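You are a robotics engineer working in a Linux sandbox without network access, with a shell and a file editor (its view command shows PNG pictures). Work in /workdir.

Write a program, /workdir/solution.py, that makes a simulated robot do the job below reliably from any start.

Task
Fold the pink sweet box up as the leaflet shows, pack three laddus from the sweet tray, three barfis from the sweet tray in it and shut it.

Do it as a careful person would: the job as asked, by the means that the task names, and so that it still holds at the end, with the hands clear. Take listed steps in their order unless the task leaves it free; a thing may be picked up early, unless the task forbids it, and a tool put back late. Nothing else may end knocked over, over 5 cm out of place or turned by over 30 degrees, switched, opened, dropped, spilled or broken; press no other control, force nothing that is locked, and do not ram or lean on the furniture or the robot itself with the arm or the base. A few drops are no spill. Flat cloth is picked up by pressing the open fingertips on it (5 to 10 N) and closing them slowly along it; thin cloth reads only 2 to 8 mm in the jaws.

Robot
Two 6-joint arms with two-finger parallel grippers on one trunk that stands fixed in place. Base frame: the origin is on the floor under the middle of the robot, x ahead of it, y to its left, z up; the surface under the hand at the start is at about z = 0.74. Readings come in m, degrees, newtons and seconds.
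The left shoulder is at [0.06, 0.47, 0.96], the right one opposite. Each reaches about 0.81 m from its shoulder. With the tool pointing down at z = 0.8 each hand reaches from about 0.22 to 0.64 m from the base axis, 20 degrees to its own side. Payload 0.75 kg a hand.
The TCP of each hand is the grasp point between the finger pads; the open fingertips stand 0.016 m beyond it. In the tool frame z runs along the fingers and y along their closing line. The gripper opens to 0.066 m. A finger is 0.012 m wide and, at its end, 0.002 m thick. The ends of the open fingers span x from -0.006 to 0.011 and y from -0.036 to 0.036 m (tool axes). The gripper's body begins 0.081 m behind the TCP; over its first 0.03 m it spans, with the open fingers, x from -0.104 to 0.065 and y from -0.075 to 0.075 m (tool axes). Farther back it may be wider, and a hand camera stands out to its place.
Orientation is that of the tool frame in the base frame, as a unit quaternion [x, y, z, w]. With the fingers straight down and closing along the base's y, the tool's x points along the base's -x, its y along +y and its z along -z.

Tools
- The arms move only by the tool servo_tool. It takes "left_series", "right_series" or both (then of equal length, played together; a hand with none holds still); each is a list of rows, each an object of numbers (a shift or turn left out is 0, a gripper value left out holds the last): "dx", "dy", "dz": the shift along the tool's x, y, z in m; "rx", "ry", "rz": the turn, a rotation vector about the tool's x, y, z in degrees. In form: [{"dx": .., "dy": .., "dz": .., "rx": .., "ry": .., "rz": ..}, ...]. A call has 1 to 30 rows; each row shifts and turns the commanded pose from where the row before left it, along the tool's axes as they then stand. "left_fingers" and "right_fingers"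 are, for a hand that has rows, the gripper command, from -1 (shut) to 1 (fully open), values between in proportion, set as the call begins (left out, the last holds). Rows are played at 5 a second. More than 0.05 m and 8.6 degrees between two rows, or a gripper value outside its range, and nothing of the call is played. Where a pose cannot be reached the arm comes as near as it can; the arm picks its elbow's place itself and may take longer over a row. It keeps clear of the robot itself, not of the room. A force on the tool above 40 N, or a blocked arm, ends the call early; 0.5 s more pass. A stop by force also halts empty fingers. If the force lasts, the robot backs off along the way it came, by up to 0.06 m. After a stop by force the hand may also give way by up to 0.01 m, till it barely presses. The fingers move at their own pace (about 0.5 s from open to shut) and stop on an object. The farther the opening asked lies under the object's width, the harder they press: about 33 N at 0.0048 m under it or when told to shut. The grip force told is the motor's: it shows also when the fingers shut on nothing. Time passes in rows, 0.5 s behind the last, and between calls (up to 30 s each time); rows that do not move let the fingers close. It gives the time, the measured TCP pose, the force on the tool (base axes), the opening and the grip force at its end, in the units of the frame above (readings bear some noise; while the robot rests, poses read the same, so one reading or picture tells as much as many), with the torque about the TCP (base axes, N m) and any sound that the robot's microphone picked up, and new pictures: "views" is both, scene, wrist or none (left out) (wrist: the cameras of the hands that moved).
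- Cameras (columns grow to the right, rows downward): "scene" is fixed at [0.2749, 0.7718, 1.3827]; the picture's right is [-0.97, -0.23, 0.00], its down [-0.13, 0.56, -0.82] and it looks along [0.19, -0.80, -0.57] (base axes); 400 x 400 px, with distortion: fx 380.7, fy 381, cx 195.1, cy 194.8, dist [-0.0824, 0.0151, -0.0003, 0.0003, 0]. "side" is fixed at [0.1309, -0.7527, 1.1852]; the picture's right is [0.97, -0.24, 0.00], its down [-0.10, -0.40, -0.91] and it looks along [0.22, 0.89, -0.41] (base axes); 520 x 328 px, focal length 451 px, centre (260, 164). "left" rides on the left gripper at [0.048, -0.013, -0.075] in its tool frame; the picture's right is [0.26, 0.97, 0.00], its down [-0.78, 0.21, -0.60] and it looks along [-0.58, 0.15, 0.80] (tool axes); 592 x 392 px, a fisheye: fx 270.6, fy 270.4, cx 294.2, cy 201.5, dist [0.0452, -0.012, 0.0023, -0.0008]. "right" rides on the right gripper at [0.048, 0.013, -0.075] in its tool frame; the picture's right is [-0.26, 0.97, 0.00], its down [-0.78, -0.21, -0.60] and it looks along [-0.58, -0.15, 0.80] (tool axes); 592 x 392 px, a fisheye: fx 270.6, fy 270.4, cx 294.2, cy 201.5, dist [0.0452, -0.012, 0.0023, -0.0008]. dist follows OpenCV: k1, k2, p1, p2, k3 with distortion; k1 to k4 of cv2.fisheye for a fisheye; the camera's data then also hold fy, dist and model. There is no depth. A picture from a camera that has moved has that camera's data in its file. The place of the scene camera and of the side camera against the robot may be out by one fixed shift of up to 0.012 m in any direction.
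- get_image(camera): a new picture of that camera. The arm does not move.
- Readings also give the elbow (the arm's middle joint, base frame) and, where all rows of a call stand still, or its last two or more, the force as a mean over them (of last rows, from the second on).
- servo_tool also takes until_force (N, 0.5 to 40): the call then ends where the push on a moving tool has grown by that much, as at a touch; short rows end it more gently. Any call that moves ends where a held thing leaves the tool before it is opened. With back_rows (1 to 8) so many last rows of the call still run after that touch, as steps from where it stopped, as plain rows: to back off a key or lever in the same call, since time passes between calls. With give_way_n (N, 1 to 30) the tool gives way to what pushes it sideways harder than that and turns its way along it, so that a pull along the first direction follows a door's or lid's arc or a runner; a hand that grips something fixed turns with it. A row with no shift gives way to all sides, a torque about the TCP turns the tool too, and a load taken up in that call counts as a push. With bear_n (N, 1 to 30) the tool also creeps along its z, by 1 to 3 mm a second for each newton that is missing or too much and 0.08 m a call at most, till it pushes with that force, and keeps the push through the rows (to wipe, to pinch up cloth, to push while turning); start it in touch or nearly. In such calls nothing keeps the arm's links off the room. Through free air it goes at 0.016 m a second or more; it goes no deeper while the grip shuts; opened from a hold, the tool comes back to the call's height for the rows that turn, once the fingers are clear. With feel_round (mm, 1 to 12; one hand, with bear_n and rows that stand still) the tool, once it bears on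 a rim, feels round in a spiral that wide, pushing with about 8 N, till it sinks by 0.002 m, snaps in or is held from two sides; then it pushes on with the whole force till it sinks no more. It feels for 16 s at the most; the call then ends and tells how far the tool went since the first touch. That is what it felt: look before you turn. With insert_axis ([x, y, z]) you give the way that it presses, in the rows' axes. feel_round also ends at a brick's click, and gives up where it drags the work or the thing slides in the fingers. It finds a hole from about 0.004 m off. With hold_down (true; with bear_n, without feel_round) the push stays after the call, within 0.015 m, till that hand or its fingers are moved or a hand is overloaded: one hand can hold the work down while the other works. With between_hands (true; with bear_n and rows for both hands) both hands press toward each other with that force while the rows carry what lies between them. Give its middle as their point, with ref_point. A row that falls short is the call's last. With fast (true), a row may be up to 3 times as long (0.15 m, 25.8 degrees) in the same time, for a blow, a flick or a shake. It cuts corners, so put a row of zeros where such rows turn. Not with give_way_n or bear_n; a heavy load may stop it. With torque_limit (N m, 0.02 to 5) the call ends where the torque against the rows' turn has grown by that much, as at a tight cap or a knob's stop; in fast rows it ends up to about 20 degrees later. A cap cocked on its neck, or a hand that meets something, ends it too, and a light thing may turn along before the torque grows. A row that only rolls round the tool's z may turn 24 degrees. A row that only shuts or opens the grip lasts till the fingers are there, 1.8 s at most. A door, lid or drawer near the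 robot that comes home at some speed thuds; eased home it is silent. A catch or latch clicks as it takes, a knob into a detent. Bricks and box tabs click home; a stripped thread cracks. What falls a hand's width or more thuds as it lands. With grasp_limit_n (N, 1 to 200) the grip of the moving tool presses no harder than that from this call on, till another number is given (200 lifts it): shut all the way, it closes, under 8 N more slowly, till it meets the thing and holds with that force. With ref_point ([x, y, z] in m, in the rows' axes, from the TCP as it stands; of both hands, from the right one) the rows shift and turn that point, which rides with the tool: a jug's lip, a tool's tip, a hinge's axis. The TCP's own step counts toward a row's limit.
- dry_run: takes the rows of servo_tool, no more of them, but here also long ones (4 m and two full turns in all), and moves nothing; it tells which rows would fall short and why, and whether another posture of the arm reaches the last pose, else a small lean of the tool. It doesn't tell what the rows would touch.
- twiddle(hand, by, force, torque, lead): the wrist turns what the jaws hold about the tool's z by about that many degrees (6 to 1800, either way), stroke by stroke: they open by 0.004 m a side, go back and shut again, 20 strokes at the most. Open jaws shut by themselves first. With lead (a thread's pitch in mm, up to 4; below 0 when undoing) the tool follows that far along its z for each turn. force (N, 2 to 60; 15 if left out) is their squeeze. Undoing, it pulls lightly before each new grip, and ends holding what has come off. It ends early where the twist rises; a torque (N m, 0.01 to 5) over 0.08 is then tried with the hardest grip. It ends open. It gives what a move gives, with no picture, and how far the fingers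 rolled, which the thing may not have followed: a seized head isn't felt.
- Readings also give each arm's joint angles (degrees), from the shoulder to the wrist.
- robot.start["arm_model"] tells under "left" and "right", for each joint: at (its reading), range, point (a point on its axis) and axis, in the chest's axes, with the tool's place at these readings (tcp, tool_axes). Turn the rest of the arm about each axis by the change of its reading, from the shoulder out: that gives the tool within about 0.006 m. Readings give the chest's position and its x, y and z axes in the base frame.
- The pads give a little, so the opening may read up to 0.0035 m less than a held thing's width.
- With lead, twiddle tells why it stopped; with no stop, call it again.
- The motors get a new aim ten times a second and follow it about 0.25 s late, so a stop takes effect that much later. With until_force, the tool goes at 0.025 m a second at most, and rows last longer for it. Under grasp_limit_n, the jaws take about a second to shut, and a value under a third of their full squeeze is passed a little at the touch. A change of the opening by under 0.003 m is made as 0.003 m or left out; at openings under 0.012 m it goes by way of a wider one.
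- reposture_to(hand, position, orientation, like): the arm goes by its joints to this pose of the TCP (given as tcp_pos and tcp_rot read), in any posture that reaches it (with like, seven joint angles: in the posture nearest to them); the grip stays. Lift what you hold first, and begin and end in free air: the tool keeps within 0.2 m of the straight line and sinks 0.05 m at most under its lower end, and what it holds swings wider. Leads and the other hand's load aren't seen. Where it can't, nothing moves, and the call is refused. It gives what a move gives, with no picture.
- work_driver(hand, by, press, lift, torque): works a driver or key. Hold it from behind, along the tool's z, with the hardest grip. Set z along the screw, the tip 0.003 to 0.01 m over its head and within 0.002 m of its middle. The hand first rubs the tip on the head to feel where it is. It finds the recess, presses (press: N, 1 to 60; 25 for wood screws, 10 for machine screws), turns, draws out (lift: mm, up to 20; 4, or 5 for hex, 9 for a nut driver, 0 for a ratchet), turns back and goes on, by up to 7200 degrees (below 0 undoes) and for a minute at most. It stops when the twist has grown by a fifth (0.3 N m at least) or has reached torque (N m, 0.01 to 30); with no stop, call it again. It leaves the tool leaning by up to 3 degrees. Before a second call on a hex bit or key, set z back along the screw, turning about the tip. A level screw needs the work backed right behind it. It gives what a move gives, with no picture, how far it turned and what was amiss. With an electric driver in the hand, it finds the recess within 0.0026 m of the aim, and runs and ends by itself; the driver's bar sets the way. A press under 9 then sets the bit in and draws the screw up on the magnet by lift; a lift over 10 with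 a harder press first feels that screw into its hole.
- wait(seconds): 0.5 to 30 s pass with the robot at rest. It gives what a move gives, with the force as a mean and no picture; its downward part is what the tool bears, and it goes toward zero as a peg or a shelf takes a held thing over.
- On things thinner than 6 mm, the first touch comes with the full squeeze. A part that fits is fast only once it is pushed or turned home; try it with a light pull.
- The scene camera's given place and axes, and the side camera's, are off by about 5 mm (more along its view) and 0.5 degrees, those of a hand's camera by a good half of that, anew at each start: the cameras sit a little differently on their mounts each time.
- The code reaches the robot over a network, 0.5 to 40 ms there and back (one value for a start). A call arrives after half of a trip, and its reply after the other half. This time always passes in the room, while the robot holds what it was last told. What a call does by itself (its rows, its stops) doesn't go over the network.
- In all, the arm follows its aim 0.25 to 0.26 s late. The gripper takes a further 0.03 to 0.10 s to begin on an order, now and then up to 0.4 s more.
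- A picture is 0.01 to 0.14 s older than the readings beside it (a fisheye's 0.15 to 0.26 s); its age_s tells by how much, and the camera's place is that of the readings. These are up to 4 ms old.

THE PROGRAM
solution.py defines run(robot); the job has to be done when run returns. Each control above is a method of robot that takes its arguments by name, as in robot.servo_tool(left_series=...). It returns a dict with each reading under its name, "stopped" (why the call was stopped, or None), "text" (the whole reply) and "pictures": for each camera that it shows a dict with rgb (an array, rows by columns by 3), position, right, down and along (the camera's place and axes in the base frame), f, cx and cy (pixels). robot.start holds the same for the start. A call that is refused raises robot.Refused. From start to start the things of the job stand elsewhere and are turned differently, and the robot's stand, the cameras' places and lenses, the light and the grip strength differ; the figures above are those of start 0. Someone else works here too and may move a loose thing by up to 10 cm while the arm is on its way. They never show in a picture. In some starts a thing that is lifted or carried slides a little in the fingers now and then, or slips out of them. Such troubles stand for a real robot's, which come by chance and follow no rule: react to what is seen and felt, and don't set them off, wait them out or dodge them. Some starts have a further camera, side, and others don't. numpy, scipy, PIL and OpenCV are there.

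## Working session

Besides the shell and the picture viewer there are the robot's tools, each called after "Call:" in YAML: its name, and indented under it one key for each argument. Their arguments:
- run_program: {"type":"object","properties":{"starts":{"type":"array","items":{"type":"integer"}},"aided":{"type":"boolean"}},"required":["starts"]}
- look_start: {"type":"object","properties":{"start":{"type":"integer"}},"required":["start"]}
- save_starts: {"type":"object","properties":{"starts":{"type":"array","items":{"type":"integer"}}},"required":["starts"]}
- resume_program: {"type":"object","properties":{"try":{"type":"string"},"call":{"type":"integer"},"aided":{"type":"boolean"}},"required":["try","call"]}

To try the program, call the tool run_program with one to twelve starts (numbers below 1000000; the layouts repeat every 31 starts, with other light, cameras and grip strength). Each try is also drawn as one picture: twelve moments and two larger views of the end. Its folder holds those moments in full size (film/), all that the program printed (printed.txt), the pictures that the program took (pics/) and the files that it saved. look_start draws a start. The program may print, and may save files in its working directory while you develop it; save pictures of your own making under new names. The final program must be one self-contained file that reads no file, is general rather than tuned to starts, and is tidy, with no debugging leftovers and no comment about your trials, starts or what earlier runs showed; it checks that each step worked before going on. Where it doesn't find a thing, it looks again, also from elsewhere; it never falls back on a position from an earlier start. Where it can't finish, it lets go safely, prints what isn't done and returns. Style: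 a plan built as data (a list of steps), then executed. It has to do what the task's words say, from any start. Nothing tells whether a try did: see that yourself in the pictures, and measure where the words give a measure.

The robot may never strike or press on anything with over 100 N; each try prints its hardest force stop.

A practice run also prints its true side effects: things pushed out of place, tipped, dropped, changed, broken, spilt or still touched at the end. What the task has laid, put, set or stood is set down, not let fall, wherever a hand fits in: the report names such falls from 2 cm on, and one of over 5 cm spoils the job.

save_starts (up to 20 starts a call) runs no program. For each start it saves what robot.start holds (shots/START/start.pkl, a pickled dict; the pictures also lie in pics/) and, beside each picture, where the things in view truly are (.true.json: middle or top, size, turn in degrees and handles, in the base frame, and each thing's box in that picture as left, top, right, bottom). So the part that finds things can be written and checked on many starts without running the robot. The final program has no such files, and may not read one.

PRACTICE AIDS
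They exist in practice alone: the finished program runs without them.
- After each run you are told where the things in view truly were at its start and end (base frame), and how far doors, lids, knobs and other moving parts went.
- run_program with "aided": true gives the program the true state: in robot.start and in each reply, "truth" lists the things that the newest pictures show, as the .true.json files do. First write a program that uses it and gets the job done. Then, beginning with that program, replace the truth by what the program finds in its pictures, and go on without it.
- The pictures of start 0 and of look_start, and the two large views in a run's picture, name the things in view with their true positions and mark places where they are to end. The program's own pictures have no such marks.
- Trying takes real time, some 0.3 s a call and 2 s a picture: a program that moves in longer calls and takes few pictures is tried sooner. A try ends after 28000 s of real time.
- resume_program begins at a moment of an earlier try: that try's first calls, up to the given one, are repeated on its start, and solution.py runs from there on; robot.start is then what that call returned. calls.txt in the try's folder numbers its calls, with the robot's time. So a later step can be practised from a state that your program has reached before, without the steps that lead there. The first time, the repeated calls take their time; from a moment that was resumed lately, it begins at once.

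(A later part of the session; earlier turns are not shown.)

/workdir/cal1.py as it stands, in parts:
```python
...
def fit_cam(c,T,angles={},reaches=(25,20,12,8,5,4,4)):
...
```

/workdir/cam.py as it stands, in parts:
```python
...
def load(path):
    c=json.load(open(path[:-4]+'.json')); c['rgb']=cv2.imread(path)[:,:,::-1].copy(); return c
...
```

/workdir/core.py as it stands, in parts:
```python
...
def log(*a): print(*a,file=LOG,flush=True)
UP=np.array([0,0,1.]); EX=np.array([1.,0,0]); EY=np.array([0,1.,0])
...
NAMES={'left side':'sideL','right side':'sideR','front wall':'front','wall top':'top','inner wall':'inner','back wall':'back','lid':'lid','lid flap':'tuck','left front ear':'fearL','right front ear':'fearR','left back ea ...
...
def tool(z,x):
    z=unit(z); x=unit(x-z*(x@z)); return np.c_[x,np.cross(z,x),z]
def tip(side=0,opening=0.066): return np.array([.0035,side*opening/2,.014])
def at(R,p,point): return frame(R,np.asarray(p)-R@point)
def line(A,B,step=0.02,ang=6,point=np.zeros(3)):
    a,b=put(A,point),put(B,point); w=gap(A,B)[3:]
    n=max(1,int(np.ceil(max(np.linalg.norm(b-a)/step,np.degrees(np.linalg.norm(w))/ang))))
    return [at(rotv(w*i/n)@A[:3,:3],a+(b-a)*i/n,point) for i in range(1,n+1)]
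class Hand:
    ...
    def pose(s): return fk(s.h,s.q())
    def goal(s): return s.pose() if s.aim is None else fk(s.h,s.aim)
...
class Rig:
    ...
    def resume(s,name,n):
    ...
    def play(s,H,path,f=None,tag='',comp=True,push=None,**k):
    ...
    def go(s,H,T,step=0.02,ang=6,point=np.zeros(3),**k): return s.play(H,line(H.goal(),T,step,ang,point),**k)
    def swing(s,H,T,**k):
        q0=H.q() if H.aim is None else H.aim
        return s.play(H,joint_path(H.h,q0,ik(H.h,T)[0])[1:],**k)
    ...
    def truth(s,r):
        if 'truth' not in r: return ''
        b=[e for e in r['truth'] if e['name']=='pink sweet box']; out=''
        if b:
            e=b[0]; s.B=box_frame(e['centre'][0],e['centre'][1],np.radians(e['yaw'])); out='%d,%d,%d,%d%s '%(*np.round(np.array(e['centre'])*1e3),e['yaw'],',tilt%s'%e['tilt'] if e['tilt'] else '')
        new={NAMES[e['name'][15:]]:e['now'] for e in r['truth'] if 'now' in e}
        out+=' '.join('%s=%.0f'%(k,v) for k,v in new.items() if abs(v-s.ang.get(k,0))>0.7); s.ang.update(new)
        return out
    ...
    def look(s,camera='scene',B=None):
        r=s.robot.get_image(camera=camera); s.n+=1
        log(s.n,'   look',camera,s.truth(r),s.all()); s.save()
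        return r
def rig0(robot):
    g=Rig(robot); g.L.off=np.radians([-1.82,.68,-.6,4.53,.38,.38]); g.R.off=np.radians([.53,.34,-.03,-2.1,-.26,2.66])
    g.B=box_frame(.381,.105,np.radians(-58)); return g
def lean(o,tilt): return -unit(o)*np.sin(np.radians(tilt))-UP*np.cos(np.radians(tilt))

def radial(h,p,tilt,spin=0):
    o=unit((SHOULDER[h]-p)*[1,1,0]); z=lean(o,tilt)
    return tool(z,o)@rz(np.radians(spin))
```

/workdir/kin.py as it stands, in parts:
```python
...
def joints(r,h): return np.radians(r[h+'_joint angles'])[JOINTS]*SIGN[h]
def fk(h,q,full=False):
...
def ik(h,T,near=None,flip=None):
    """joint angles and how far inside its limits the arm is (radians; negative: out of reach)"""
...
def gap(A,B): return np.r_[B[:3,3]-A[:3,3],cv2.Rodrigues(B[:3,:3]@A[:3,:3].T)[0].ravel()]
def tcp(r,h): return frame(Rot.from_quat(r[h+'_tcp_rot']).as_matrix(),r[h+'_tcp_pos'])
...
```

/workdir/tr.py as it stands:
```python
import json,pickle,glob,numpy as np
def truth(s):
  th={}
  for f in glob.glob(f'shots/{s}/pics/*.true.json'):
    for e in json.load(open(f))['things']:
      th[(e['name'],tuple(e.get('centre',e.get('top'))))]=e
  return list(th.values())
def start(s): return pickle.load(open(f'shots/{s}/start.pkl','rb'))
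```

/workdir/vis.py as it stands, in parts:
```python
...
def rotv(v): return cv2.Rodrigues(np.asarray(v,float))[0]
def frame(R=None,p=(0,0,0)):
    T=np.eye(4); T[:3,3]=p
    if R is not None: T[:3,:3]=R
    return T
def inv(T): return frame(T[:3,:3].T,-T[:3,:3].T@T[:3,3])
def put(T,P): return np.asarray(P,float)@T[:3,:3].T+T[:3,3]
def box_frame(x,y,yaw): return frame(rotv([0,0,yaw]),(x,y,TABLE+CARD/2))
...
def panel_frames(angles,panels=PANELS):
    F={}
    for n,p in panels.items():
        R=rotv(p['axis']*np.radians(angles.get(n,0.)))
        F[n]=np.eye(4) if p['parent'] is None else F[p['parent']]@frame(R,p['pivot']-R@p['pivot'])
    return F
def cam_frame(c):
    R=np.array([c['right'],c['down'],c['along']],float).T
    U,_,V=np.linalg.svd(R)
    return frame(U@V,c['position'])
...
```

View /workdir/v/a.png

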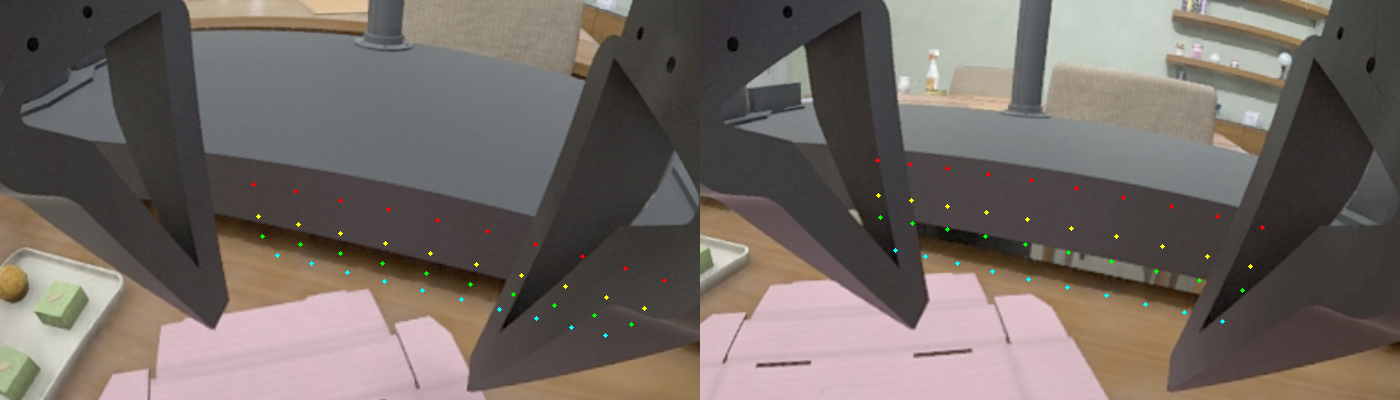

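```bash
cd /workdir
cat > jl.py <<'E'
from kin import *
import pickle,sys
np.set_printoptions(suppress=True,precision=2,linewidth=220)
def raw(d):
    f=open(d+'/raw.pkl','rb'); out=[]
    try:
        while True: out.append(pickle.load(f))
    except EOFError: return out
if __name__=='__main__':
  prev={}
  for h,tag,cmd,r in raw(sys.argv[1]):
    q=ik(h,tcp(r,h),joints(r,h))[0]; qc=ik(h,cmd,q)[0]
    print('%-10s'%tag[:10],'dq',np.degrees(q-prev.get(h,q)).round(1),'cmd-q',np.degrees(qc-q),'z %.1f'%(r[h+'_tcp_pos'][2]*1e3),r[h+'_wrist_force'],r['clock']); prev[h]=q
E
python3 jl.py runs/013_start0; python3 jl.py runs/014_start0 | head -10
```

```text
view       dq [0. 0. 0. 0. 0. 0.] cmd-q [ 0.02  0.37  0.75  0.16 -0.61  0.25] z 925.4 [0.7, -0.2, 1.1] 5.6
view       dq [15.5 12.7 -3.7 -9.5  9.8 18. ] cmd-q [-0.04  0.45 -0.46  0.2   0.26 -0.15] z 856.1 [-4.7, 2.0, -0.1] 6.9
over       dq [ -14.    -0.8    6.5   13.8  -28.7 -229.2] cmd-q [-0.05 -1.19  0.38  0.6  -0.16 -0.32] z 808.4 [3.2, -2.4, -1.2] 13.5
near       dq [-0.   5.2  0.7  0.  -6.   0.2] cmd-q [-0.05  0.49  0.37  0.58 -0.07 -0.48] z 761.1 [0.6, 0.2, 1.3] 15.4
press      dq [-0.1  0.   0.1  0.3  0.  -0.3] cmd-q [ 0.01  1.33  0.81  0.41 -0.09 -0.16] z 760.4 [2.2, -1.4, 15.5] 16.5
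slide      dq [-1.9 -0.9  1.8 -0.1 -0.5 29.5] cmd-q [-0.16 -0.41  1.04  0.44 -0.63  0.52] z 760.3 [0.9, -1.2, 1.6] 19.3
up         dq [-0.2 -8.3 -2.1  0.2  9.9  0.5] cmd-q [ 0.03 -1.43 -0.13  0.21  0.18 -0.  ] z 839.6 [0.5, 0.7, -3.0] 20.6
over 16 0  dq [0. 0. 0. 0. 0. 0.] cmd-q [-0.04  0.68  0.26  0.16 -0.11 -0.32] z 790.2 [0.8, -0.3, 0.8] 2.4
near       dq [ 0.   3.4  0.3 -0.3 -2.8 -0.2] cmd-q [-0.06  0.61  0.21  0.44 -0.81 -0.15] z 760.5 [-2.5, 2.6, 3.5] 3.7
press      dq [-0.1 -0.   0.1  0.1 -0.6 -0.1] cmd-q [-0.01  2.38  1.13  0.48 -0.22 -0.04] z 760.0 [0.3, -0.9, 23.9] 4.8
slide      dq [ 0.5 -2.1  4.2 -0.3 -2.5  1.8] cmd-q [ 1.17  0.62  1.38  0.81 -0.02  0.13] z 760.2 [3.5, -6.7, 11.0] 6.5
up         dq [ 1.2 -3.3 -0.2  0.2  4.1  0.2] cmd-q [-0.02 -1.32 -0.32  0.46 -0.08 -0.06] z 788.1 [0.0, -0.3, -2.5] 7.5
over 8 10  dq [  2.6   2.   -3.3 -10.6   4.6   9.7] cmd-q [ 0.07  0.36 -0.31 -0.01 -0.07 -0.1 ] z 790.6 [-3.2, 2.4, 0.3] 8.4
near       dq [ 0.1  3.3 -0.  -1.1 -3.5  1.1] cmd-q [ 0.02  0.36  0.29  0.63 -0.3  -0.39] z 762.6 [-1.0, 0.3, 1.8] 9.9
press      dq [-0.2  0.1 -0.   0.6 -0.1 -0.7] cmd-q [ 0.22  1.16  0.8   1.07 -0.3   0.35] z 761.8 [0.3, -2.4, 13.0] 11.0
slide      dq [ 0.9 -2.1  4.1  0.2 -1.7  2.1] cmd-q [ 1.09 -0.39  1.11  0.67 -0.36  0.45] z 762.0 [2.1, -4.6, 5.0] 12.6
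up         dq [ 1.2 -3.4  0.3 -0.   3.8 -0. ] cmd-q [-0.15 -1.38 -0.27  0.63 -0.1  -0.7 ] z 789.4 [-0.4, 0.1, -1.7] 13.5
```

```bash
cd /workdir && cat > ops.py <<'E'
from core import *
mm=1e-3
def BP(g,x,y,z): return put(g.B,[x*mm,y*mm,z*mm-CARD/2])
def slide(g,H,xy,along,B1,F=16):
    c=BP(g,*xy,2.8); Rl=tool(-UP,np.cross(UP,along))
    g.swing(H,at(Rl,c+UP*0.04,tip()),tag='over',f=.066)
    g.go(H,at(Rl,c-UP*0.0005,tip()),step=0.008,tag='near')
    g.play(H,[H.goal()]*2,push=-UP*F,tag='press')
    path=line(H.goal(),B1@inv(g.B)@H.goal(),0.005,2.5)
    g.play(H,path+path[-1:],tag='slide')
    g.play(H,[H.goal()]*2,push=-UP*2,tag='ease')
    g.go(H,frame(None,UP*0.05)@H.goal(),push=UP*0,tag='up')
def pin(g,H,xy,Rl,F=18,z=2.8,high=60):
    H.point=tip()
    g.swing(H,at(Rl,BP(g,*xy,high+z),tip()),f=0,tag='pin over')
    g.go(H,at(Rl,BP(g,*xy,z+.5),tip()),tag='pin near',step=0.01)
    g.play(H,[H.goal()]*3,push=-UP*F,tag='pin press')
def rise(g,H,h=.08,**k): g.go(H,frame(None,UP*h)@H.goal(),push=UP*0,tag='rise',**k)
def hinge(g,name,ang={}):
    p=PANELS[name]; F=g.B@panel_frames(ang)[p['parent']]
    return put(F,p['pivot']),F[:3,:3]@p['axis']
def lift(g,H,name,xy,o,Rl,w=.016,N=5,T=2.5,angles=(3,6,10,15,20,25,30,35,40,45),verbose=False,high=60):
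    """o outward direction (world), returns tip point"""
    sd=np.sign(Rl[:,1]@o); tp=tip(sd,w); H.point=tp
    tilt=np.arcsin(abs(Rl[2,1])); h=.002*np.sin(tilt); e=BP(g,*xy,0)+UP*h
    g.swing(H,at(Rl,e+o*.008+UP*high*mm,tp),tag='over',f=w)
    g.go(H,at(Rl,e+o*.008+UP*.008,tp),tag='down')
    g.go(H,at(Rl,e+o*.006,tp),tag='touch',step=0.003,push=-UP*1)
    g.go(H,at(Rl,e+UP*.0003,tp),tag='meet',step=0.002)
    g.play(H,[H.goal()]*3,push=-o*N,tag='push')
    c,ax=hinge(g,name); e=put(H.pose(),tp)-c; log('edge at',put(inv(g.B),c+e)*1e3)
    for a in angles:
        Q=rotv(ax*np.radians(a))
        g.go(H,at(Rl,c+Q@e,tp),push=Q@(-o*N+UP*min(a/5,1)*T),tag=f'arc {a}',step=0.002)
    return tp
E
cat > solution.py <<'E'
import sys; sys.path.insert(0,'/workdir')
from ops import *
def run(robot):
    g=rig0(robot); L,R=g.L,g.R
    B1=box_frame(.36,.11,np.radians(-90))
    slide(g,L,(-114,0),g.B[:3,1],B1)
    X,Y=g.B[:3,0],g.B[:3,1]
    pin(g,R,(30,0),radial('right',BP(g,30,0,0),35,90))
    o=-X; Rl=tool(lean(o,20),-Y)
    tp=lift(g,L,'sideL',(-136.5,0),o,Rl,w=.03,angles=(3,6,10,20,30,45,60,70))
    c,ax=hinge(g,'sideL'); pt=lambda a,r:c+rotv(ax*np.radians(a))@(o*r-UP*.0014)
    g.go(L,at(Rl,pt(55,.036),tp),push=UP*0,tag='behind',step=.002)
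    for a in(70,90,110,130,140): g.go(L,at(Rl,pt(a,.036),tp),tag=f'to {a}',step=.003)
    g.go(L,at(Rl,pt(75,.04),tp),tag='back',step=.006)
    rise(g,L); g.look('scene')
E
```

```text
(no output)
```

Call:
run_program:
  starts: [0]
  aided: true

```text
start 0: the program ran to its end; ended at 48 s after 31 calls; force stops 0; side effects: sweet box is still touched; picture: runs/015_start0/film.png
truly, at the start (base frame, m): pink sweet box middle [0.381, 0.105, 0.741], turned -58.0 degrees; laddu middle [0.314, -0.228, 0.76], turned -97.0 degrees; pink sweet box inside top [0.383, 0.106, 0.743], turned -58.0 degrees; laddu middle [0.464, -0.22, 0.76], turned -177.0 degrees; laddu middle [0.389, -0.224, 0.76], turned -137.0 degrees; barfi middle [0.46, -0.144, 0.754], turned 89.0 degrees; barfi middle [0.385, -0.148, 0.754], turned 94.0 degrees; barfi middle [0.31, -0.152, 0.754], turned 99.0 degrees; sweet tray middle [0.387, -0.186, 0.747], turned 93.0 degrees; pink sweet box front wall middle [0.304, 0.056, 0.741], turned to -0.0 degrees (shut 90.0, open 0.0); pink sweet box wall top middle [0.282, 0.043, 0.741], turned to -0.0 degrees (shut 90.0, open 0.0); pink sweet box inner wall middle [0.26, 0.029, 0.741], turned to 0.0 degrees (shut 90.0, open 0.0); pink sweet box left front ear middle [0.241, 0.152, 0.741], turned to -0.0 degrees (shut 90.0, open 0.0); pink sweet box left side middle [0.321, 0.202, 0.741], turned to 0.0 degrees (shut 90.0, open 0.0); pink sweet box right front ear middle [0.362, -0.041, 0.741], turned to -0.0 degrees (shut 90.0, open 0.0); pink sweet box right side middle [0.442, 0.008, 0.741], turned to 0.0 degrees (shut 90.0, open 0.0)
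truly, at the end (base frame, m): pink sweet box middle [0.405, 0.102, 0.741], turned -64.0 degrees; laddu middle [0.314, -0.228, 0.76], turned -97.0 degrees; pink sweet box inside top [0.407, 0.103, 0.743], turned -64.0 degrees; laddu middle [0.464, -0.22, 0.76], turned -177.0 degrees; laddu middle [0.389, -0.224, 0.76], turned -137.0 degrees; barfi middle [0.46, -0.144, 0.754], turned 89.0 degrees; barfi middle [0.385, -0.148, 0.754], turned 94.0 degrees; barfi middle [0.31, -0.152, 0.754], turned 99.0 degrees; pink sweet box right side middle [0.455, -0.001, 0.742], turned to 0.0 degrees (shut 90.0, open 0.0); pink sweet box front wall middle [0.322, 0.062, 0.741], turned to -0.0 degrees (shut 90.0, open 0.0); pink sweet box back wall middle [0.488, 0.142, 0.741], turned to 0.0 degrees (shut 90.0, open 0.0); pink sweet box right front ear middle [0.37, -0.041, 0.742], turned to -0.0 degrees (shut 90.0, open 0.0); pink sweet box wall top middle [0.299, 0.051, 0.742], turned to -0.0 degrees (shut 90.0, open 0.0); pink sweet box right back ear middle [0.537, 0.039, 0.742], turned to 0.0 degrees (shut 90.0, open 0.0); pink sweet box left side middle [0.356, 0.205, 0.742], turned to 0.0 degrees (shut 90.0, open 0.0); pink sweet box inner wall middle [0.276, 0.04, 0.742], turned to -0.0 degrees (shut 90.0, open 0.0)
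truly, parts that move: pink sweet box front wall turns from 90 (shut) to 0 (open) degrees: -0 at the start, -0 to -0 on the way, -0 at the end; pink sweet box wall top turns from 90 (shut) to 0 (open) degrees: -0 at the start, -0 to -0 on the way, -0 at the end; pink sweet box inner wall turns from 90 (shut) to 0 (open) degrees: 0 at the start, 0 to 0 on the way, -0 at the end; pink sweet box left front ear turns from 90 (shut) to 0 (open) degrees: -0 at the start, -0 to 0.1 on the way, 0.1 at the end; pink sweet box left side turns from 90 (shut) to 0 (open) degrees: 0 at the start, 0 to 8 on the way, 0 at the end; pink sweet box right front ear turns from 90 (shut) to 0 (open) degrees: -0 at the start, -0 to -0 on the way, -0 at the end; pink sweet box right side turns from 90 (shut) to 0 (open) degrees: 0 at the start, 0 to 0 on the way, 0 at the end; pink sweet box left back ear turns from 90 (shut) to 0 (open) degrees: 0 at the start, 0 to 0.3 on the way, 0.3 at the end
```

```bash
cd /workdir && cat $(./last)/log.txt
```

```text
1 l over e0.8,-2.1,1.4|0.6 F1,-0,1 o65.9 0.0 381,105,741,-58  
2 l near e0.0,-2.5,1.0|0.6 F-0,-0,2 o65.9 0.0 381,105,742,-58  
3 l press e0.0,-2.5,0.6|0.5 F1,-1,21 o65.9 0.1 381,105,742,-58  
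4 l slide e-14.4,-11.5,0.6|1.4 F-13,3,27 o64.0 0.1 399,99,742,-63  
5 l ease e-5.1,-7.1,1.0|1.0 F-4,-0,4 o65.9 0.1 405,101,742,-64  
6 l up e0.6,-2.4,0.5|0.6 F-1,0,-2 o65.9 0.0 405,102,742,-64  
7 r pin over e-0.1,-0.9,-4.0|0.5 F-2,-3,1 o0.0 26.0 405,102,742,-64  
8 r pin near e1.0,1.4,0.6|0.1 F-3,-3,4 o0.0 25.5 405,103,741,-64  
9 r pin press e1.1,2.0,-0.1|0.4 F2,4,20 o0.0 25.8 405,103,741,-64  
10 l over e-0.2,-2.5,2.2|0.8 F2,-1,-1 o30.0 0.0 405,103,741,-64  
11 l down e-0.5,-1.8,1.2|0.5 F1,-0,1 o30.0 0.2 405,103,741,-64  
12 l touch e-0.4,-2.9,0.1|0.8 F-3,3,4 o30.3 1.5 405,103,741,-64  
13 l meet e0.0,-1.9,-0.5|0.6 F-2,1,0 o30.0 0.0 405,103,741,-64  
14 l push e0.5,-2.7,0.2|1.0 F-4,7,2 o31.1 3.0 405,103,741,-64  
edge at [-133.7   -1.1   -0.2]
15 l arc 3 e0.6,-0.4,-1.8|1.0 F-5,10,-2 o31.8 5.6 405,102,741,-64  
16 l arc 6 e0.5,0.1,-2.4|1.0 F-5,9,-2 o31.4 4.9 405,102,741,-64 sideL=3 
17 l arc 10 e0.4,-0.1,-1.2|1.0 F-5,10,-4 o31.4 5.4 405,102,741,-64 sideL=8 
18 l arc 20 e1.2,-12.6,6.6|2.0 F0,-0,-1 o30.0 0.1 405,102,741,-64 sideL=0 
19 l arc 30 e2.0,-12.4,6.1|1.8 F-0,-0,-2 o30.0 0.1 405,102,741,-64  
20 l arc 45 e-0.0,-10.4,4.3|1.6 F0,-1,-2 o30.0 0.1 405,102,741,-64  
21 l arc 60 e-0.8,-9.3,3.7|1.4 F0,0,-2 o30.0 0.0 405,102,741,-64  
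22 l arc 70 e-0.6,-7.8,4.7|1.3 F-2,1,0 o30.0 0.0 405,102,741,-64  
23 l behind e-0.5,-3.2,0.3|0.8 F1,1,1 o30.0 0.1 405,102,741,-64  
24 l to 70 e-0.2,-1.8,-0.4|0.5 F-2,2,0 o30.0 0.0 405,102,741,-64  
25 l to 90 e0.1,-2.1,-0.2|0.4 F-2,2,0 o30.0 0.1 405,102,741,-64  
26 l to 110 e0.3,-2.2,0.2|0.3 F-2,1,1 o30.0 0.1 405,102,741,-64  
27 l to 130 e0.2,-1.5,0.1|0.3 F-1,1,1 o30.0 0.1 405,102,741,-64  
28 l to 140 e0.2,-1.4,-0.3|0.5 F-2,1,0 o30.0 0.0 405,102,741,-64  
29 l back e0.5,-3.1,1.4|0.7 F2,-1,-1 o30.0 0.1 405,102,741,-64  
30 l rise e0.7,0.0,1.7|0.7 F0,-0,-1 o30.0 0.1 405,102,741,-64  
31    look scene 405,102,741,-64  | 
```

```bash
cd /workdir && sed -n 5,22p runs/012_start0/log.txt | cut -c1-120; echo; grep -n "touch\|meet\|push\|edge\|arc" runs/011_start0/log.txt | cut -c1-120 | head -20
```

```text
5 l over e-0.3,-1.8,1.4|0.6 F-0,0,2 o15.9 0.1 382,106,741,-58  
6 l touch e0.0,-2.0,0.5|0.8 F-1,1,1 o15.9 0.0 382,106,741,-58  
7 l meet e0.2,-2.1,-0.3|0.7 F-2,3,1 o15.5 0.0 382,106,741,-58  
8 l push e0.9,-2.5,-0.0|0.5 F-6,9,3 o16.6 3.2 382,106,741,-58  
edge at [-133.9   -0.7    0.5]
9 l arc 3 e0.8,-0.2,-0.6|0.7 F-6,10,-4 o17.0 4.4 382,106,741,-58  
10 l arc 6 e2.0,-0.3,0.4|0.4 F-5,10,-4 o17.0 3.9 383,105,741,-58 sideL=4.5 
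11 l arc 10 e2.0,-0.3,-0.3|0.3 F-5,9,-5 o17.0 4.3 383,105,741,-58 sideL=7.4 
12 l arc 15 e1.9,-0.3,-0.1|0.1 F-6,10,-4 o17.0 3.8 383,105,741,-58 sideL=12.1 
13 l arc 20 e1.9,-0.5,1.0|0.3 F-4,8,-4 o16.6 3.6 383,105,741,-58 sideL=18.0 
14 l arc 25 e1.8,0.0,0.6|0.5 F-5,9,-3 o17.0 3.9 383,105,741,-58 sideL=21.9 
15 l arc 30 e2.1,0.1,1.0|0.6 F-6,10,-3 o16.6 2.9 383,105,741,-58 sideL=26.8 
16 l arc 35 e1.5,0.5,0.3|0.7 F-6,10,-0 o16.6 3.0 383,105,741,-58 sideL=30.8 
17 l arc 40 e1.9,-0.4,2.0|0.6 F-5,8,-0 o16.6 2.4 383,105,741,-58 sideL=37.9 
18 l arc 45 e2.7,-1.1,3.0|0.6 F-4,9,1 o16.3 2.1 384,105,741,-58 sideL=44.6 
19 l off e1.5,-3.7,3.6|0.9 F1,-0,-3 o15.9 0.1 384,105,741,-58 sideL=17.6 
20 l down e0.1,-2.9,1.5|0.8 F2,-2,3 o15.9 0.1 384,105,741,-58 sideL=17.6 
21 l under e0.3,-1.7,-0.4|0.8 F-1,2,-3 o15.9 0.0 384,105,741,-58 sideL=17.6 

7:6 l touch e-0.9,-2.0,0.4|0.3 F-1,2,5 o65.9 0.1 382,107,741,-58  
8:7 l meet e-2.1,1.7,-0.2|0.9 F-12,12,23 o65.1 0.0 382,107,741,-58  
9:8 l push e1.0,-2.8,0.8|1.0 F-4,6,1 o65.9 0.0 382,106,741,-58  
10:edge at [-134.3   -0.6    0.8]
11:9 l arc 3 e0.3,-0.0,0.1|0.7 F-7,9,-3 o65.9 0.3 382,106,741,-58 sideL=1.7 
12:10 l arc 6 e0.5,-0.2,-1.4|0.7 F-7,11,-4 o65.9 0.2 382,106,741,-58 sideL=2.6 
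13:11 l arc 9 e0.5,-0.2,-1.5|0.7 F-6,11,-4 o65.9 0.0 382,106,741,-58 sideL=5.3 
14:12 l arc 12 e0.6,-0.3,-0.8|0.7 F-7,11,-4 o65.9 0.5 382,106,741,-58 sideL=9.2 
15:13 l arc 16 e0.5,-0.1,-0.9|0.7 F-6,10,-4 o65.9 0.8 382,106,741,-58 sideL=12.6 
16:14 l arc 20 e0.4,-0.2,0.0|0.3 F-6,9,-5 o65.9 0.1 382,106,741,-58 sideL=17.2 
17:15 l arc 25 e0.4,-0.1,0.1|0.5 F-5,10,-3 o65.9 0.2 382,106,741,-58 sideL=22.1 
18:16 l arc 30 e-0.0,0.4,-1.0|0.7 F-6,9,-2 o65.9 0.1 382,106,741,-58 sideL=25.0 
19:17 l arc 36 e0.4,-0.5,1.0|0.3 F-6,9,0 o65.9 0.1 382,105,741,-58 sideL=33.6 
20:18 l arc 42 e0.8,-1.5,2.9|0.3 F-4,7,-0 o65.9 0.1 383,105,741,-58 sideL=42.1 
21:19 l arc 50 e1.1,-2.1,3.8|0.7 F-4,6,1 o65.9 0.1 383,105,741,-58 sideL=50.8 
22:20 l arc 60 e1.3,-2.1,4.0|0.9 F-3,6,1 o65.9 0.0 383,105,741,-58 sideL=60.7 
```

```bash
cd /workdir && cat > solution.py <<'E'
import sys; sys.path.insert(0,'/workdir')
from ops import *
def run(robot):
    g=Rig(robot).resume('015_start0',9); L,R=g.L,g.R
    X,Y=g.B[:3,0],g.B[:3,1]; o=-X; H=L
    for tilt,N in((20,5),(45,5)):
        Rl=tool(lean(o,tilt),-Y); w=.03
        sd=np.sign(Rl[:,1]@o); tp=tip(sd,w); H.point=tp
        h=.002*np.sin(np.radians(tilt)); e=BP(g,-136.5,0,0)+UP*h
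        g.swing(H,at(Rl,e+o*.008+UP*.03,tp),tag='over',f=w)
        g.go(H,at(Rl,e+o*.008+UP*.008,tp),tag='down')
        g.go(H,at(Rl,e+o*.006,tp),tag='touch',step=0.003,push=-UP*1,views='wrist')
        g.go(H,at(Rl,e+UP*.0003,tp),tag='meet',step=0.002)
        g.play(H,[H.goal()]*3,push=-o*N,tag='push',views='wrist')
        c,ax=hinge(g,'sideL'); e=put(H.pose(),tp)-c; log('edge at',put(inv(g.B),c+e)*1e3)
        for a in (3,6,10,14):
            Q=rotv(ax*np.radians(a))
            g.go(H,at(Rl,c+Q@e,tp),push=Q@(-o*N+UP*min(a/5,1)*2.5),tag=f'arc {a}',step=0.002,views='wrist')
        for i in range(3): g.r=robot.wait(seconds=3); log('held',g.truth(g.r),g.all())
        g.go(H,frame(None,o*.01)@H.goal(),push=UP*0,tag='off')
E
cat > zoom.py <<'E'
import sys,cv2,numpy as np
# zoom.py cols u v halfw halfh scale files
cols,u,v,a,b,k=map(int,sys.argv[1:7]); ims=[]
for f in sys.argv[7:]:
    im=cv2.imread(f)[v-b:v+b,u-a:u+a]; im=np.uint8(255*(im/255)**0.7)
    im=cv2.rotate(cv2.resize(im,None,fx=k,fy=k,interpolation=cv2.INTER_CUBIC),cv2.ROTATE_180); cv2.putText(im,f.split('/')[-1][:3],(3,14),0,0.5,(0,255,255),1); ims.append(im)
while len(ims)%cols: ims.append(ims[0]*0)
cv2.imwrite('v/m.png',np.vstack([np.hstack(ims[i:i+cols]) for i in range(0,len(ims),cols)]))
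E
```

```text
(no output)
```

Call:
resume_program:
  try: "015_start0"
  call: 9
  aided: true

```text
start 0: the program ran to its end; ended at 63 s after 26 calls; force stops 0; side effects: sweet box is still touched; picture: runs/016_start0/film.png
truly, at the start (base frame, m): pink sweet box middle [0.381, 0.105, 0.741], turned -58.0 degrees; laddu middle [0.314, -0.228, 0.76], turned -97.0 degrees; pink sweet box inside top [0.383, 0.106, 0.743], turned -58.0 degrees; laddu middle [0.464, -0.22, 0.76], turned -177.0 degrees; laddu middle [0.389, -0.224, 0.76], turned -137.0 degrees; barfi middle [0.46, -0.144, 0.754], turned 89.0 degrees; barfi middle [0.385, -0.148, 0.754], turned 94.0 degrees; barfi middle [0.31, -0.152, 0.754], turned 99.0 degrees; sweet tray middle [0.387, -0.186, 0.747], turned 93.0 degrees; pink sweet box front wall middle [0.304, 0.056, 0.741], turned to -0.0 degrees (shut 90.0, open 0.0); pink sweet box wall top middle [0.282, 0.043, 0.741], turned to -0.0 degrees (shut 90.0, open 0.0); pink sweet box inner wall middle [0.26, 0.029, 0.741], turned to 0.0 degrees (shut 90.0, open 0.0); pink sweet box left front ear middle [0.241, 0.152, 0.741], turned to -0.0 degrees (shut 90.0, open 0.0); pink sweet box left side middle [0.321, 0.202, 0.741], turned to 0.0 degrees (shut 90.0, open 0.0); pink sweet box right front ear middle [0.362, -0.041, 0.741], turned to -0.0 degrees (shut 90.0, open 0.0); pink sweet box right side middle [0.442, 0.008, 0.741], turned to 0.0 degrees (shut 90.0, open 0.0)
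truly, at the end (base frame, m): pink sweet box middle [0.407, 0.1, 0.741], turned -64.0 degrees; laddu middle [0.314, -0.228, 0.76], turned -97.0 degrees; pink sweet box inside top [0.408, 0.101, 0.743], turned -64.0 degrees; laddu middle [0.464, -0.22, 0.76], turned -177.0 degrees; laddu middle [0.389, -0.224, 0.76], turned -137.0 degrees; barfi middle [0.46, -0.144, 0.754], turned 89.0 degrees; barfi middle [0.385, -0.148, 0.754], turned 94.0 degrees; barfi middle [0.31, -0.152, 0.754], turned 99.0 degrees; pink sweet box left side middle [0.357, 0.203, 0.741], turned to -0.0 degrees (shut 90.0, open 0.0); pink sweet box right side middle [0.457, -0.002, 0.742], turned to 0.0 degrees (shut 90.0, open 0.0); pink sweet box front wall middle [0.324, 0.06, 0.742], turned to 0.0 degrees (shut 90.0, open 0.0); pink sweet box left back ear middle [0.439, 0.243, 0.742], turned to 0.3 degrees (shut 90.0, open 0.0); pink sweet box back wall middle [0.489, 0.14, 0.741], turned to 0.0 degrees (shut 90.0, open 0.0); pink sweet box left front ear middle [0.272, 0.162, 0.742], turned to 0.1 degrees (shut 90.0, open 0.0); pink sweet box right front ear middle [0.372, -0.043, 0.742], turned to -0.0 degrees (shut 90.0, open 0.0); pink sweet box wall top middle [0.301, 0.049, 0.742], turned to -0.0 degrees (shut 90.0, open 0.0)
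truly, parts that move: pink sweet box front wall turns from 90 (shut) to 0 (open) degrees: -0 at the start, -0 to -0 on the way, 0 at the end; pink sweet box wall top turns from 90 (shut) to 0 (open) degrees: -0 at the start, -0 to -0 on the way, -0 at the end; pink sweet box inner wall turns from 90 (shut) to 0 (open) degrees: 0 at the start, 0 to 0 on the way, 0 at the end; pink sweet box left front ear turns from 90 (shut) to 0 (open) degrees: -0 at the start, -0 to 0.1 on the way, 0.1 at the end; pink sweet box left side turns from 90 (shut) to 0 (open) degrees: 0 at the start, 0 to 12.4 on the way, -0 at the end; pink sweet box right front ear turns from 90 (shut) to 0 (open) degrees: -0 at the start, -0 to -0 on the way, -0 at the end; pink sweet box right side turns from 90 (shut) to 0 (open) degrees: 0 at the start, 0 to 0 on the way, 0 at the end; pink sweet box left back ear turns from 90 (shut) to 0 (open) degrees: 0 at the start, 0 to 0.3 on the way, 0.3 at the end
```

```bash
cd /workdir && cat $(./last)/log.txt; ls $(./last)/pics/*left.png | wc -l; python3 zoom.py 6 285 170 65 45 2 $(ls $(./last)/pics/*left.png | tail -12)
```

```text
resumed 9 16.9 16.9 [ 0.2 -0.2  0.2  0.1  0.3 -0.1]
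10 l over e0.4,-3.6,2.2|0.9 F0,-1,-2 o30.0 0.1 405,103,741,-64  
11 l down e-1.2,-2.5,-0.0|0.7 F0,0,1 o30.0 0.1 405,103,741,-64  
12 l touch e-0.2,-2.9,-0.0|0.5 F-2,1,2 o30.0 0.0 405,103,741,-64  
13 l meet e0.0,-1.9,-0.4|0.5 F-2,2,2 o30.0 0.4 405,103,741,-64  
14 l push e0.4,-2.8,-0.1|0.9 F-4,7,-0 o31.1 3.1 405,103,741,-64  
edge at [-133.7   -1.2   -0.5]
15 l arc 3 e0.4,0.1,-1.9|1.1 F-4,8,-1 o31.1 3.7 405,102,741,-64  
16 l arc 6 e0.9,-0.9,-1.9|0.8 F-5,10,-3 o31.8 5.9 405,102,741,-64 sideL=3 
17 l arc 10 e0.9,-0.5,-1.9|1.0 F-5,9,-4 o31.8 5.6 405,102,741,-64 sideL=6 
18 l arc 14 e0.6,-0.4,-1.4|1.0 F-4,9,-4 o31.4 5.7 405,102,741,-64 sideL=11 
held 406,102,741,-64 sideL=12 | sideL=12
held 406,101,741,-64  | sideL=12
held 406,101,741,-64 sideL=-0 | 
19 l off e1.7,-3.6,2.4|0.7 F1,-1,-2 o30.0 0.1 406,101,741,-64  
20 l over e-0.1,-3.2,2.6|0.5 F2,-1,-2 o30.0 0.1 406,101,741,-64  
21 l down e-0.7,-2.4,0.6|0.9 F-1,-0,2 o30.0 0.0 406,101,741,-64  
22 l touch e0.1,-2.6,0.1|0.8 F-4,2,4 o30.0 0.0 406,101,741,-64  
23 l meet e-1.9,2.6,-0.5|1.4 F-13,14,22 o29.6 0.0 406,101,741,-64  
24 l push e0.6,-1.9,-0.1|0.9 F-4,9,4 o30.7 1.9 406,101,741,-64  
edge at [-134.4   -0.4    0.2]
25 l arc 3 e0.1,-0.0,-2.0|0.9 F-4,8,-4 o31.1 3.1 406,101,741,-64  
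26 l arc 6 e0.9,-0.3,-1.3|0.7 F-4,11,-3 o31.4 4.4 406,101,741,-64 sideL=2 
27 l arc 10 e1.0,-0.2,-1.6|0.7 F-6,11,-4 o31.4 5.0 406,101,741,-64 sideL=5 
28 l arc 14 e1.1,-0.1,-1.9|0.6 F-6,11,-4 o31.4 5.0 406,101,741,-64 sideL=8 
held 407,101,741,-64 sideL=10 | sideL=10
held 407,100,741,-64 sideL=11 | sideL=11
held 407,100,741,-64 sideL=11 | sideL=11
29 l off e0.5,-3.9,2.6|0.6 F2,-1,-2 o30.0 0.0 407,100,741,-64 sideL=-0 
12
```

View /workdir/v/m.png

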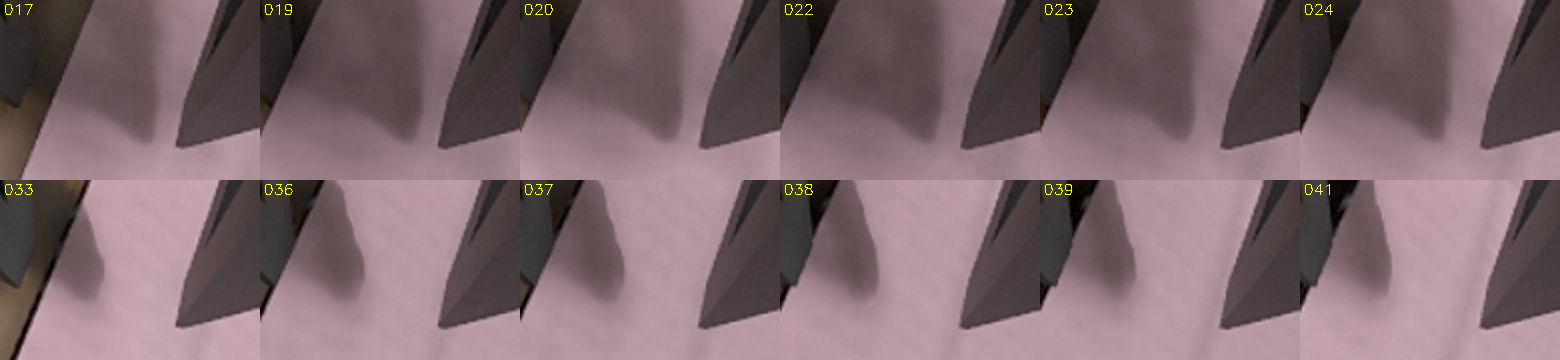

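```bash
cd /workdir && cat > flex.py <<'E'
import os; os.chdir('/tmp'); import sys; sys.path.insert(0,'/workdir')
from core import *; from jl import raw; import cam,glob
from cal1 import fit_cam
d='/workdir/runs/016_start0'
off=np.radians([-1.82,.68,-.6,4.53,.38,.38]); mount=np.array([-.6,-1.25,-2.5])*1e-3
R=[x for x in raw(d) if x[1] in('touch','push') or x[1].startswith('arc')]
np.set_printoptions(precision=2)
for (h,tag,cmd,r),f in zip(R,sorted(glob.glob(d+'/pics/*left.png'))):
    c=cam.load(f); T0=tcp(r,h); q=ik(h,T0,joints(r,h))[0]; T=fk(h,q+off)
    M=inv(T0)@cam_frame(c); M[:3,3]+=mount
    e=[e for e in r['truth'] if e['name']=='pink sweet box'][0]; B=box_frame(*e['centre'][:2],np.radians(e['yaw']))
    ang={NAMES[e['name'][15:]]:e['now'] for e in r['truth'] if 'now' in e}
    Tc,idx,res,uv,A=fit_cam(c,inv(T@M)@B,ang,(12,8,5,4,4))
    Tv=B@inv(Tc)@inv(M); tp=tip(-1,.03)
    print('%-7s'%tag,len(res),'%.2f'%np.median(abs(res)),'read',put(inv(B)@T,tp)*1e3,'seen',put(inv(B)@Tv,tp)*1e3,'rot',np.degrees(B[:3,:3].T@gap(T,Tv)[3:]),'edge z %.1f'%(45*np.sin(np.radians(ang['sideL']))))
E
python3 flex.py
```

```text
touch   73 0.28 read [-111.73   -1.47    9.63] seen [-113.85   -6.03   10.8 ] rot [0.07 0.46 1.83] edge z 0.0
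push    68 0.25 read [-105.55   -0.84    9.92] seen [-107.19   -4.5    10.15] rot [0.12 0.45 1.98] edge z 0.2
arc 3   71 0.26 read [-106.22   -0.12   10.11] seen [-106.75   -4.36   10.2 ] rot [0.1  0.36 1.93] edge z 0.4
arc 6   67 0.27 read [-104.92   -0.33   12.37] seen [-106.48   -4.64   12.33] rot [-0.01  0.66  1.86] edge z 2.3
arc 10  66 0.20 read [-104.86   -0.06   15.35] seen [-106.8    -3.93   15.36] rot [0.01 0.51 1.75] edge z 5.1
arc 14  66 0.18 read [-104.55   -0.33   18.77] seen [-106.53   -3.89   19.1 ] rot [-0.12  0.48  1.74] edge z 8.4
touch   90 0.26 read [-118.9    -0.91   21.53] seen [-121.6    -7.07   22.42] rot [-0.21  0.99  1.7 ] edge z -0.0
push    89 0.25 read [-113.29    0.02   21.5 ] seen [-115.67   -5.15   21.86] rot [-0.27  0.82  1.8 ] edge z -0.0
arc 3   89 0.24 read [-113.01   -0.12   21.62] seen [-115.31   -5.65   22.01] rot [-0.14  0.66  1.62] edge z 0.1
arc 6   87 0.25 read [-112.24    0.47   24.55] seen [-114.53   -5.16   24.99] rot [-0.24  0.91  1.71] edge z 1.5
arc 10  71 0.22 read [-111.84    0.68   27.26] seen [-115.01   -6.11   27.88] rot [-0.3   0.94  1.68] edge z 4.2
arc 14  72 0.20 read [-111.27    0.78   29.85] seen [-114.55   -6.01   30.01] rot [-0.16  0.88  1.7 ] edge z 6.5
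```

```bash
cd /workdir
cat > solution.py <<'E'
import sys; sys.path.insert(0,'/workdir')
from ops import *
import core
def run(robot):
    g=Rig(robot).resume('015_start0',9); L,R=g.L,g.R; H=L
    for tilt,N,down in((10,6,3),(20,6,3),(30,6,3),(38,6,3),(45,6,3),(55,6,3),(20,10,3),(30,10,3),(45,10,3),(45,3,3),(30,6,8),(45,6,0)):
        X,Y=g.B[:3,0],g.B[:3,1]; o=-X
        Rl=tool(lean(o,tilt),-Y); w=.066
        sd=np.sign(Rl[:,1]@o); tp=tip(sd,w); H.point=tp
        h=.002*np.sin(np.radians(tilt)); e=BP(g,-136.5,0,0)+UP*h
        g.swing(H,at(Rl,e+o*.006+UP*.012,tp),tag='over',f=w)
        g.play(H,line(H.goal(),at(Rl,e+o*.005+UP*.001,tp),.004)+line(at(Rl,e+o*.005+UP*.001,tp),at(Rl,e-o*.002+UP*.0003,tp),.002),tag='meet')
        g.play(H,[H.goal()]*2,push=-o*N-UP*down,tag='push')
        c,ax=hinge(g,'sideL'); e=put(H.pose(),tp)-c; e0=put(inv(g.B),c+e)*1e3; z0=H.pose()[2,3]
        g.play(H,[at(Rl,c+rotv(ax*np.radians(a))@e,tp) for a in(2,5,8,11,14,15)],push=-o*N+UP*3,tag='arc')
        out=[]
        for i in range(8):
            a=g.ang['sideL']; out.append('%.1f'%((H.pose()[2,3]-z0)*1e3-45*np.sin(np.radians(a))))
            if a<2: break
            g.r=robot.wait(seconds=2.5); g.truth(g.r)
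        log('RESULT',tilt,N,down,e0,*out)
        g.go(H,frame(None,o*.01)@H.goal(),push=UP*0,tag='off')
E
```

```text
(no output)
```

Call:
resume_program:
  try: "015_start0"
  call: 9
  aided: true

```text
start 0: the program ran to its end; ended at 390 s after 156 calls; force stops 0; side effects: sweet box is still touched; picture: runs/017_start0/film.png
truly, at the start (base frame, m): pink sweet box middle [0.381, 0.105, 0.741], turned -58.0 degrees; laddu middle [0.314, -0.228, 0.76], turned -97.0 degrees; pink sweet box inside top [0.383, 0.106, 0.743], turned -58.0 degrees; laddu middle [0.464, -0.22, 0.76], turned -177.0 degrees; laddu middle [0.389, -0.224, 0.76], turned -137.0 degrees; barfi middle [0.46, -0.144, 0.754], turned 89.0 degrees; barfi middle [0.385, -0.148, 0.754], turned 94.0 degrees; barfi middle [0.31, -0.152, 0.754], turned 99.0 degrees; sweet tray middle [0.387, -0.186, 0.747], turned 93.0 degrees; pink sweet box front wall middle [0.304, 0.056, 0.741], turned to -0.0 degrees (shut 90.0, open 0.0); pink sweet box wall top middle [0.282, 0.043, 0.741], turned to -0.0 degrees (shut 90.0, open 0.0); pink sweet box inner wall middle [0.26, 0.029, 0.741], turned to 0.0 degrees (shut 90.0, open 0.0); pink sweet box left front ear middle [0.241, 0.152, 0.741], turned to -0.0 degrees (shut 90.0, open 0.0); pink sweet box left side middle [0.321, 0.202, 0.741], turned to 0.0 degrees (shut 90.0, open 0.0); pink sweet box right front ear middle [0.362, -0.041, 0.741], turned to -0.0 degrees (shut 90.0, open 0.0); pink sweet box right side middle [0.442, 0.008, 0.741], turned to 0.0 degrees (shut 90.0, open 0.0)
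truly, at the end (base frame, m): pink sweet box middle [0.409, 0.099, 0.741], turned -64.0 degrees; laddu middle [0.314, -0.228, 0.76], turned -97.0 degrees; pink sweet box inside top [0.411, 0.1, 0.743], turned -64.0 degrees; laddu middle [0.464, -0.22, 0.76], turned -177.0 degrees; laddu middle [0.389, -0.224, 0.76], turned -137.0 degrees; barfi middle [0.46, -0.144, 0.754], turned 89.0 degrees; barfi middle [0.385, -0.148, 0.754], turned 94.0 degrees; barfi middle [0.31, -0.152, 0.754], turned 99.0 degrees; pink sweet box left side middle [0.362, 0.197, 0.756], turned to 40.0 degrees (shut 90.0, open 0.0); pink sweet box right side middle [0.459, -0.004, 0.742], turned to 0.0 degrees (shut 90.0, open 0.0); pink sweet box front wall middle [0.327, 0.059, 0.741], turned to -0.0 degrees (shut 90.0, open 0.0); pink sweet box left front ear middle [0.277, 0.155, 0.756], turned to 0.0 degrees (shut 90.0, open 0.0); pink sweet box left back ear middle [0.444, 0.236, 0.756], turned to 0.3 degrees (shut 90.0, open 0.0); pink sweet box back wall middle [0.492, 0.139, 0.741], turned to 0.0 degrees (shut 90.0, open 0.0); pink sweet box right front ear middle [0.375, -0.045, 0.742], turned to -0.0 degrees (shut 90.0, open 0.0); pink sweet box wall top middle [0.304, 0.047, 0.742], turned to -0.0 degrees (shut 90.0, open 0.0)
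truly, parts that move: pink sweet box front wall turns from 90 (shut) to 0 (open) degrees: -0 at the start, -0 to -0 on the way, -0 at the end; pink sweet box wall top turns from 90 (shut) to 0 (open) degrees: -0 at the start, -0 to -0 on the way, -0 at the end; pink sweet box inner wall turns from 90 (shut) to 0 (open) degrees: 0 at the start, 0 to 0 on the way, 0 at the end; pink sweet box left front ear turns from 90 (shut) to 0 (open) degrees: -0 at the start, -0 to 0.1 on the way, 0 at the end; pink sweet box left side turns from 90 (shut) to 0 (open) degrees: 0 at the start, 0 to 71 on the way, 40 at the end; pink sweet box right front ear turns from 90 (shut) to 0 (open) degrees: -0 at the start, -0 to -0 on the way, -0 at the end; pink sweet box right side turns from 90 (shut) to 0 (open) degrees: 0 at the start, 0 to 0 on the way, 0 at the end; pink sweet box back wall turns from 90 (shut) to 0 (open) degrees: 0 at the start, 0 to 0 on the way, 0 at the end
```

```bash
cd /workdir && grep "RESULT\|meet\|!!" $(./last)/log.txt
```

```text
11 l meet e-0.8,0.0,-0.3|0.5 F-3,4,2 o65.9 0.1 405,103,741,-64  
RESULT 10 6 3 [-135.2   -0.5   -1. ] 0.2 0.2 0.3 0.4 0.6 0.5 0.5 0.6
16 l meet e-0.5,-0.9,-0.4|0.5 F-2,1,1 o65.9 0.1 407,100,741,-64  
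RESULT 20 6 3 [-132.9   -1.    -0.7] -5.0 -4.8 -4.8 -4.8 -4.9 -4.8 -4.9 -5.0
21 l meet e-0.8,-2.4,1.1|0.7 F-2,2,1 o65.9 0.1 409,99,741,-64  
RESULT 30 6 3 [-128.5   -3.2    1.2] -12.9 -13.0 -12.9 -12.8 -13.0 -13.0 -12.8 -12.9
26 l meet e-0.5,-2.7,1.0|0.4 F-2,0,1 o65.9 0.1 409,99,741,-64  
RESULT 38 6 3 [-124.9   -6.3    2.6] -16.0 -16.0 -16.1 -16.1 -16.0 -16.0 -16.1 -16.1
31 l meet e0.2,-3.1,0.5|0.5 F-1,0,1 o65.9 0.1 409,99,741,-64  
RESULT 45 6 3 [-126.1   -5.3    2.4] -13.9 -14.1 -14.2 -14.4 -14.5 -14.5 -14.7 -14.7
36 l meet e0.6,-3.0,1.0|0.3 F-1,-0,2 o65.9 0.0 409,99,741,-64  
RESULT 55 6 3 [-126.4   -6.5    1.5] -11.9 -12.0 -12.2 -12.6 -12.7 -12.8 -12.8 -12.9
41 l meet e0.3,-2.2,0.5|0.3 F-1,0,0 o65.9 0.2 409,99,741,-64  
RESULT 20 10 3 [-121.    -9.2    3.1] -24.1 -24.3 -23.8 -23.9 -23.7 -23.1 -22.9 -22.8
46 l meet e-0.9,-2.0,0.3|0.5 F-1,1,1 o65.9 0.1 409,99,741,-64  
RESULT 30 10 3 [-119.8   -9.7    4.6] -23.8 -23.6 -23.8 -23.7 -23.6 -23.2 -23.0 -22.9
51 l meet e-0.5,-2.7,0.7|0.5 F-1,1,2 o65.9 0.1 409,99,741,-64  
RESULT 45 10 3 [-120.5   -7.8    4.9] -22.6 -22.8 -22.6 -22.3 -22.2 -22.0 -21.8 -21.6
56 l meet e-0.0,-2.5,1.0|0.4 F-2,1,2 o65.9 0.1 409,99,741,-64  
RESULT 45 3 3 [-130.    -4.3    0.3] -10.1 -9.5 -8.9 -8.3 -8.2 -8.0 -8.0 -8.1
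61 l meet e-0.5,-2.0,0.6|0.5 F-1,1,2 o65.9 0.1 409,99,741,-64  
RESULT 30 6 8 [-130.4   -4.    -0.2] -11.2 -11.1 -11.1 -11.1 -11.0 -10.8 -10.7 -10.8
66 l meet e-0.6,-2.1,0.4|0.4 F-1,2,1 o65.9 0.0 409,99,741,-64  
RESULT 45 6 0 [-124.7   -5.3    3.6] -16.2 -16.7 -16.7 -16.9 -16.9 -17.0 -16.9 -16.9
```

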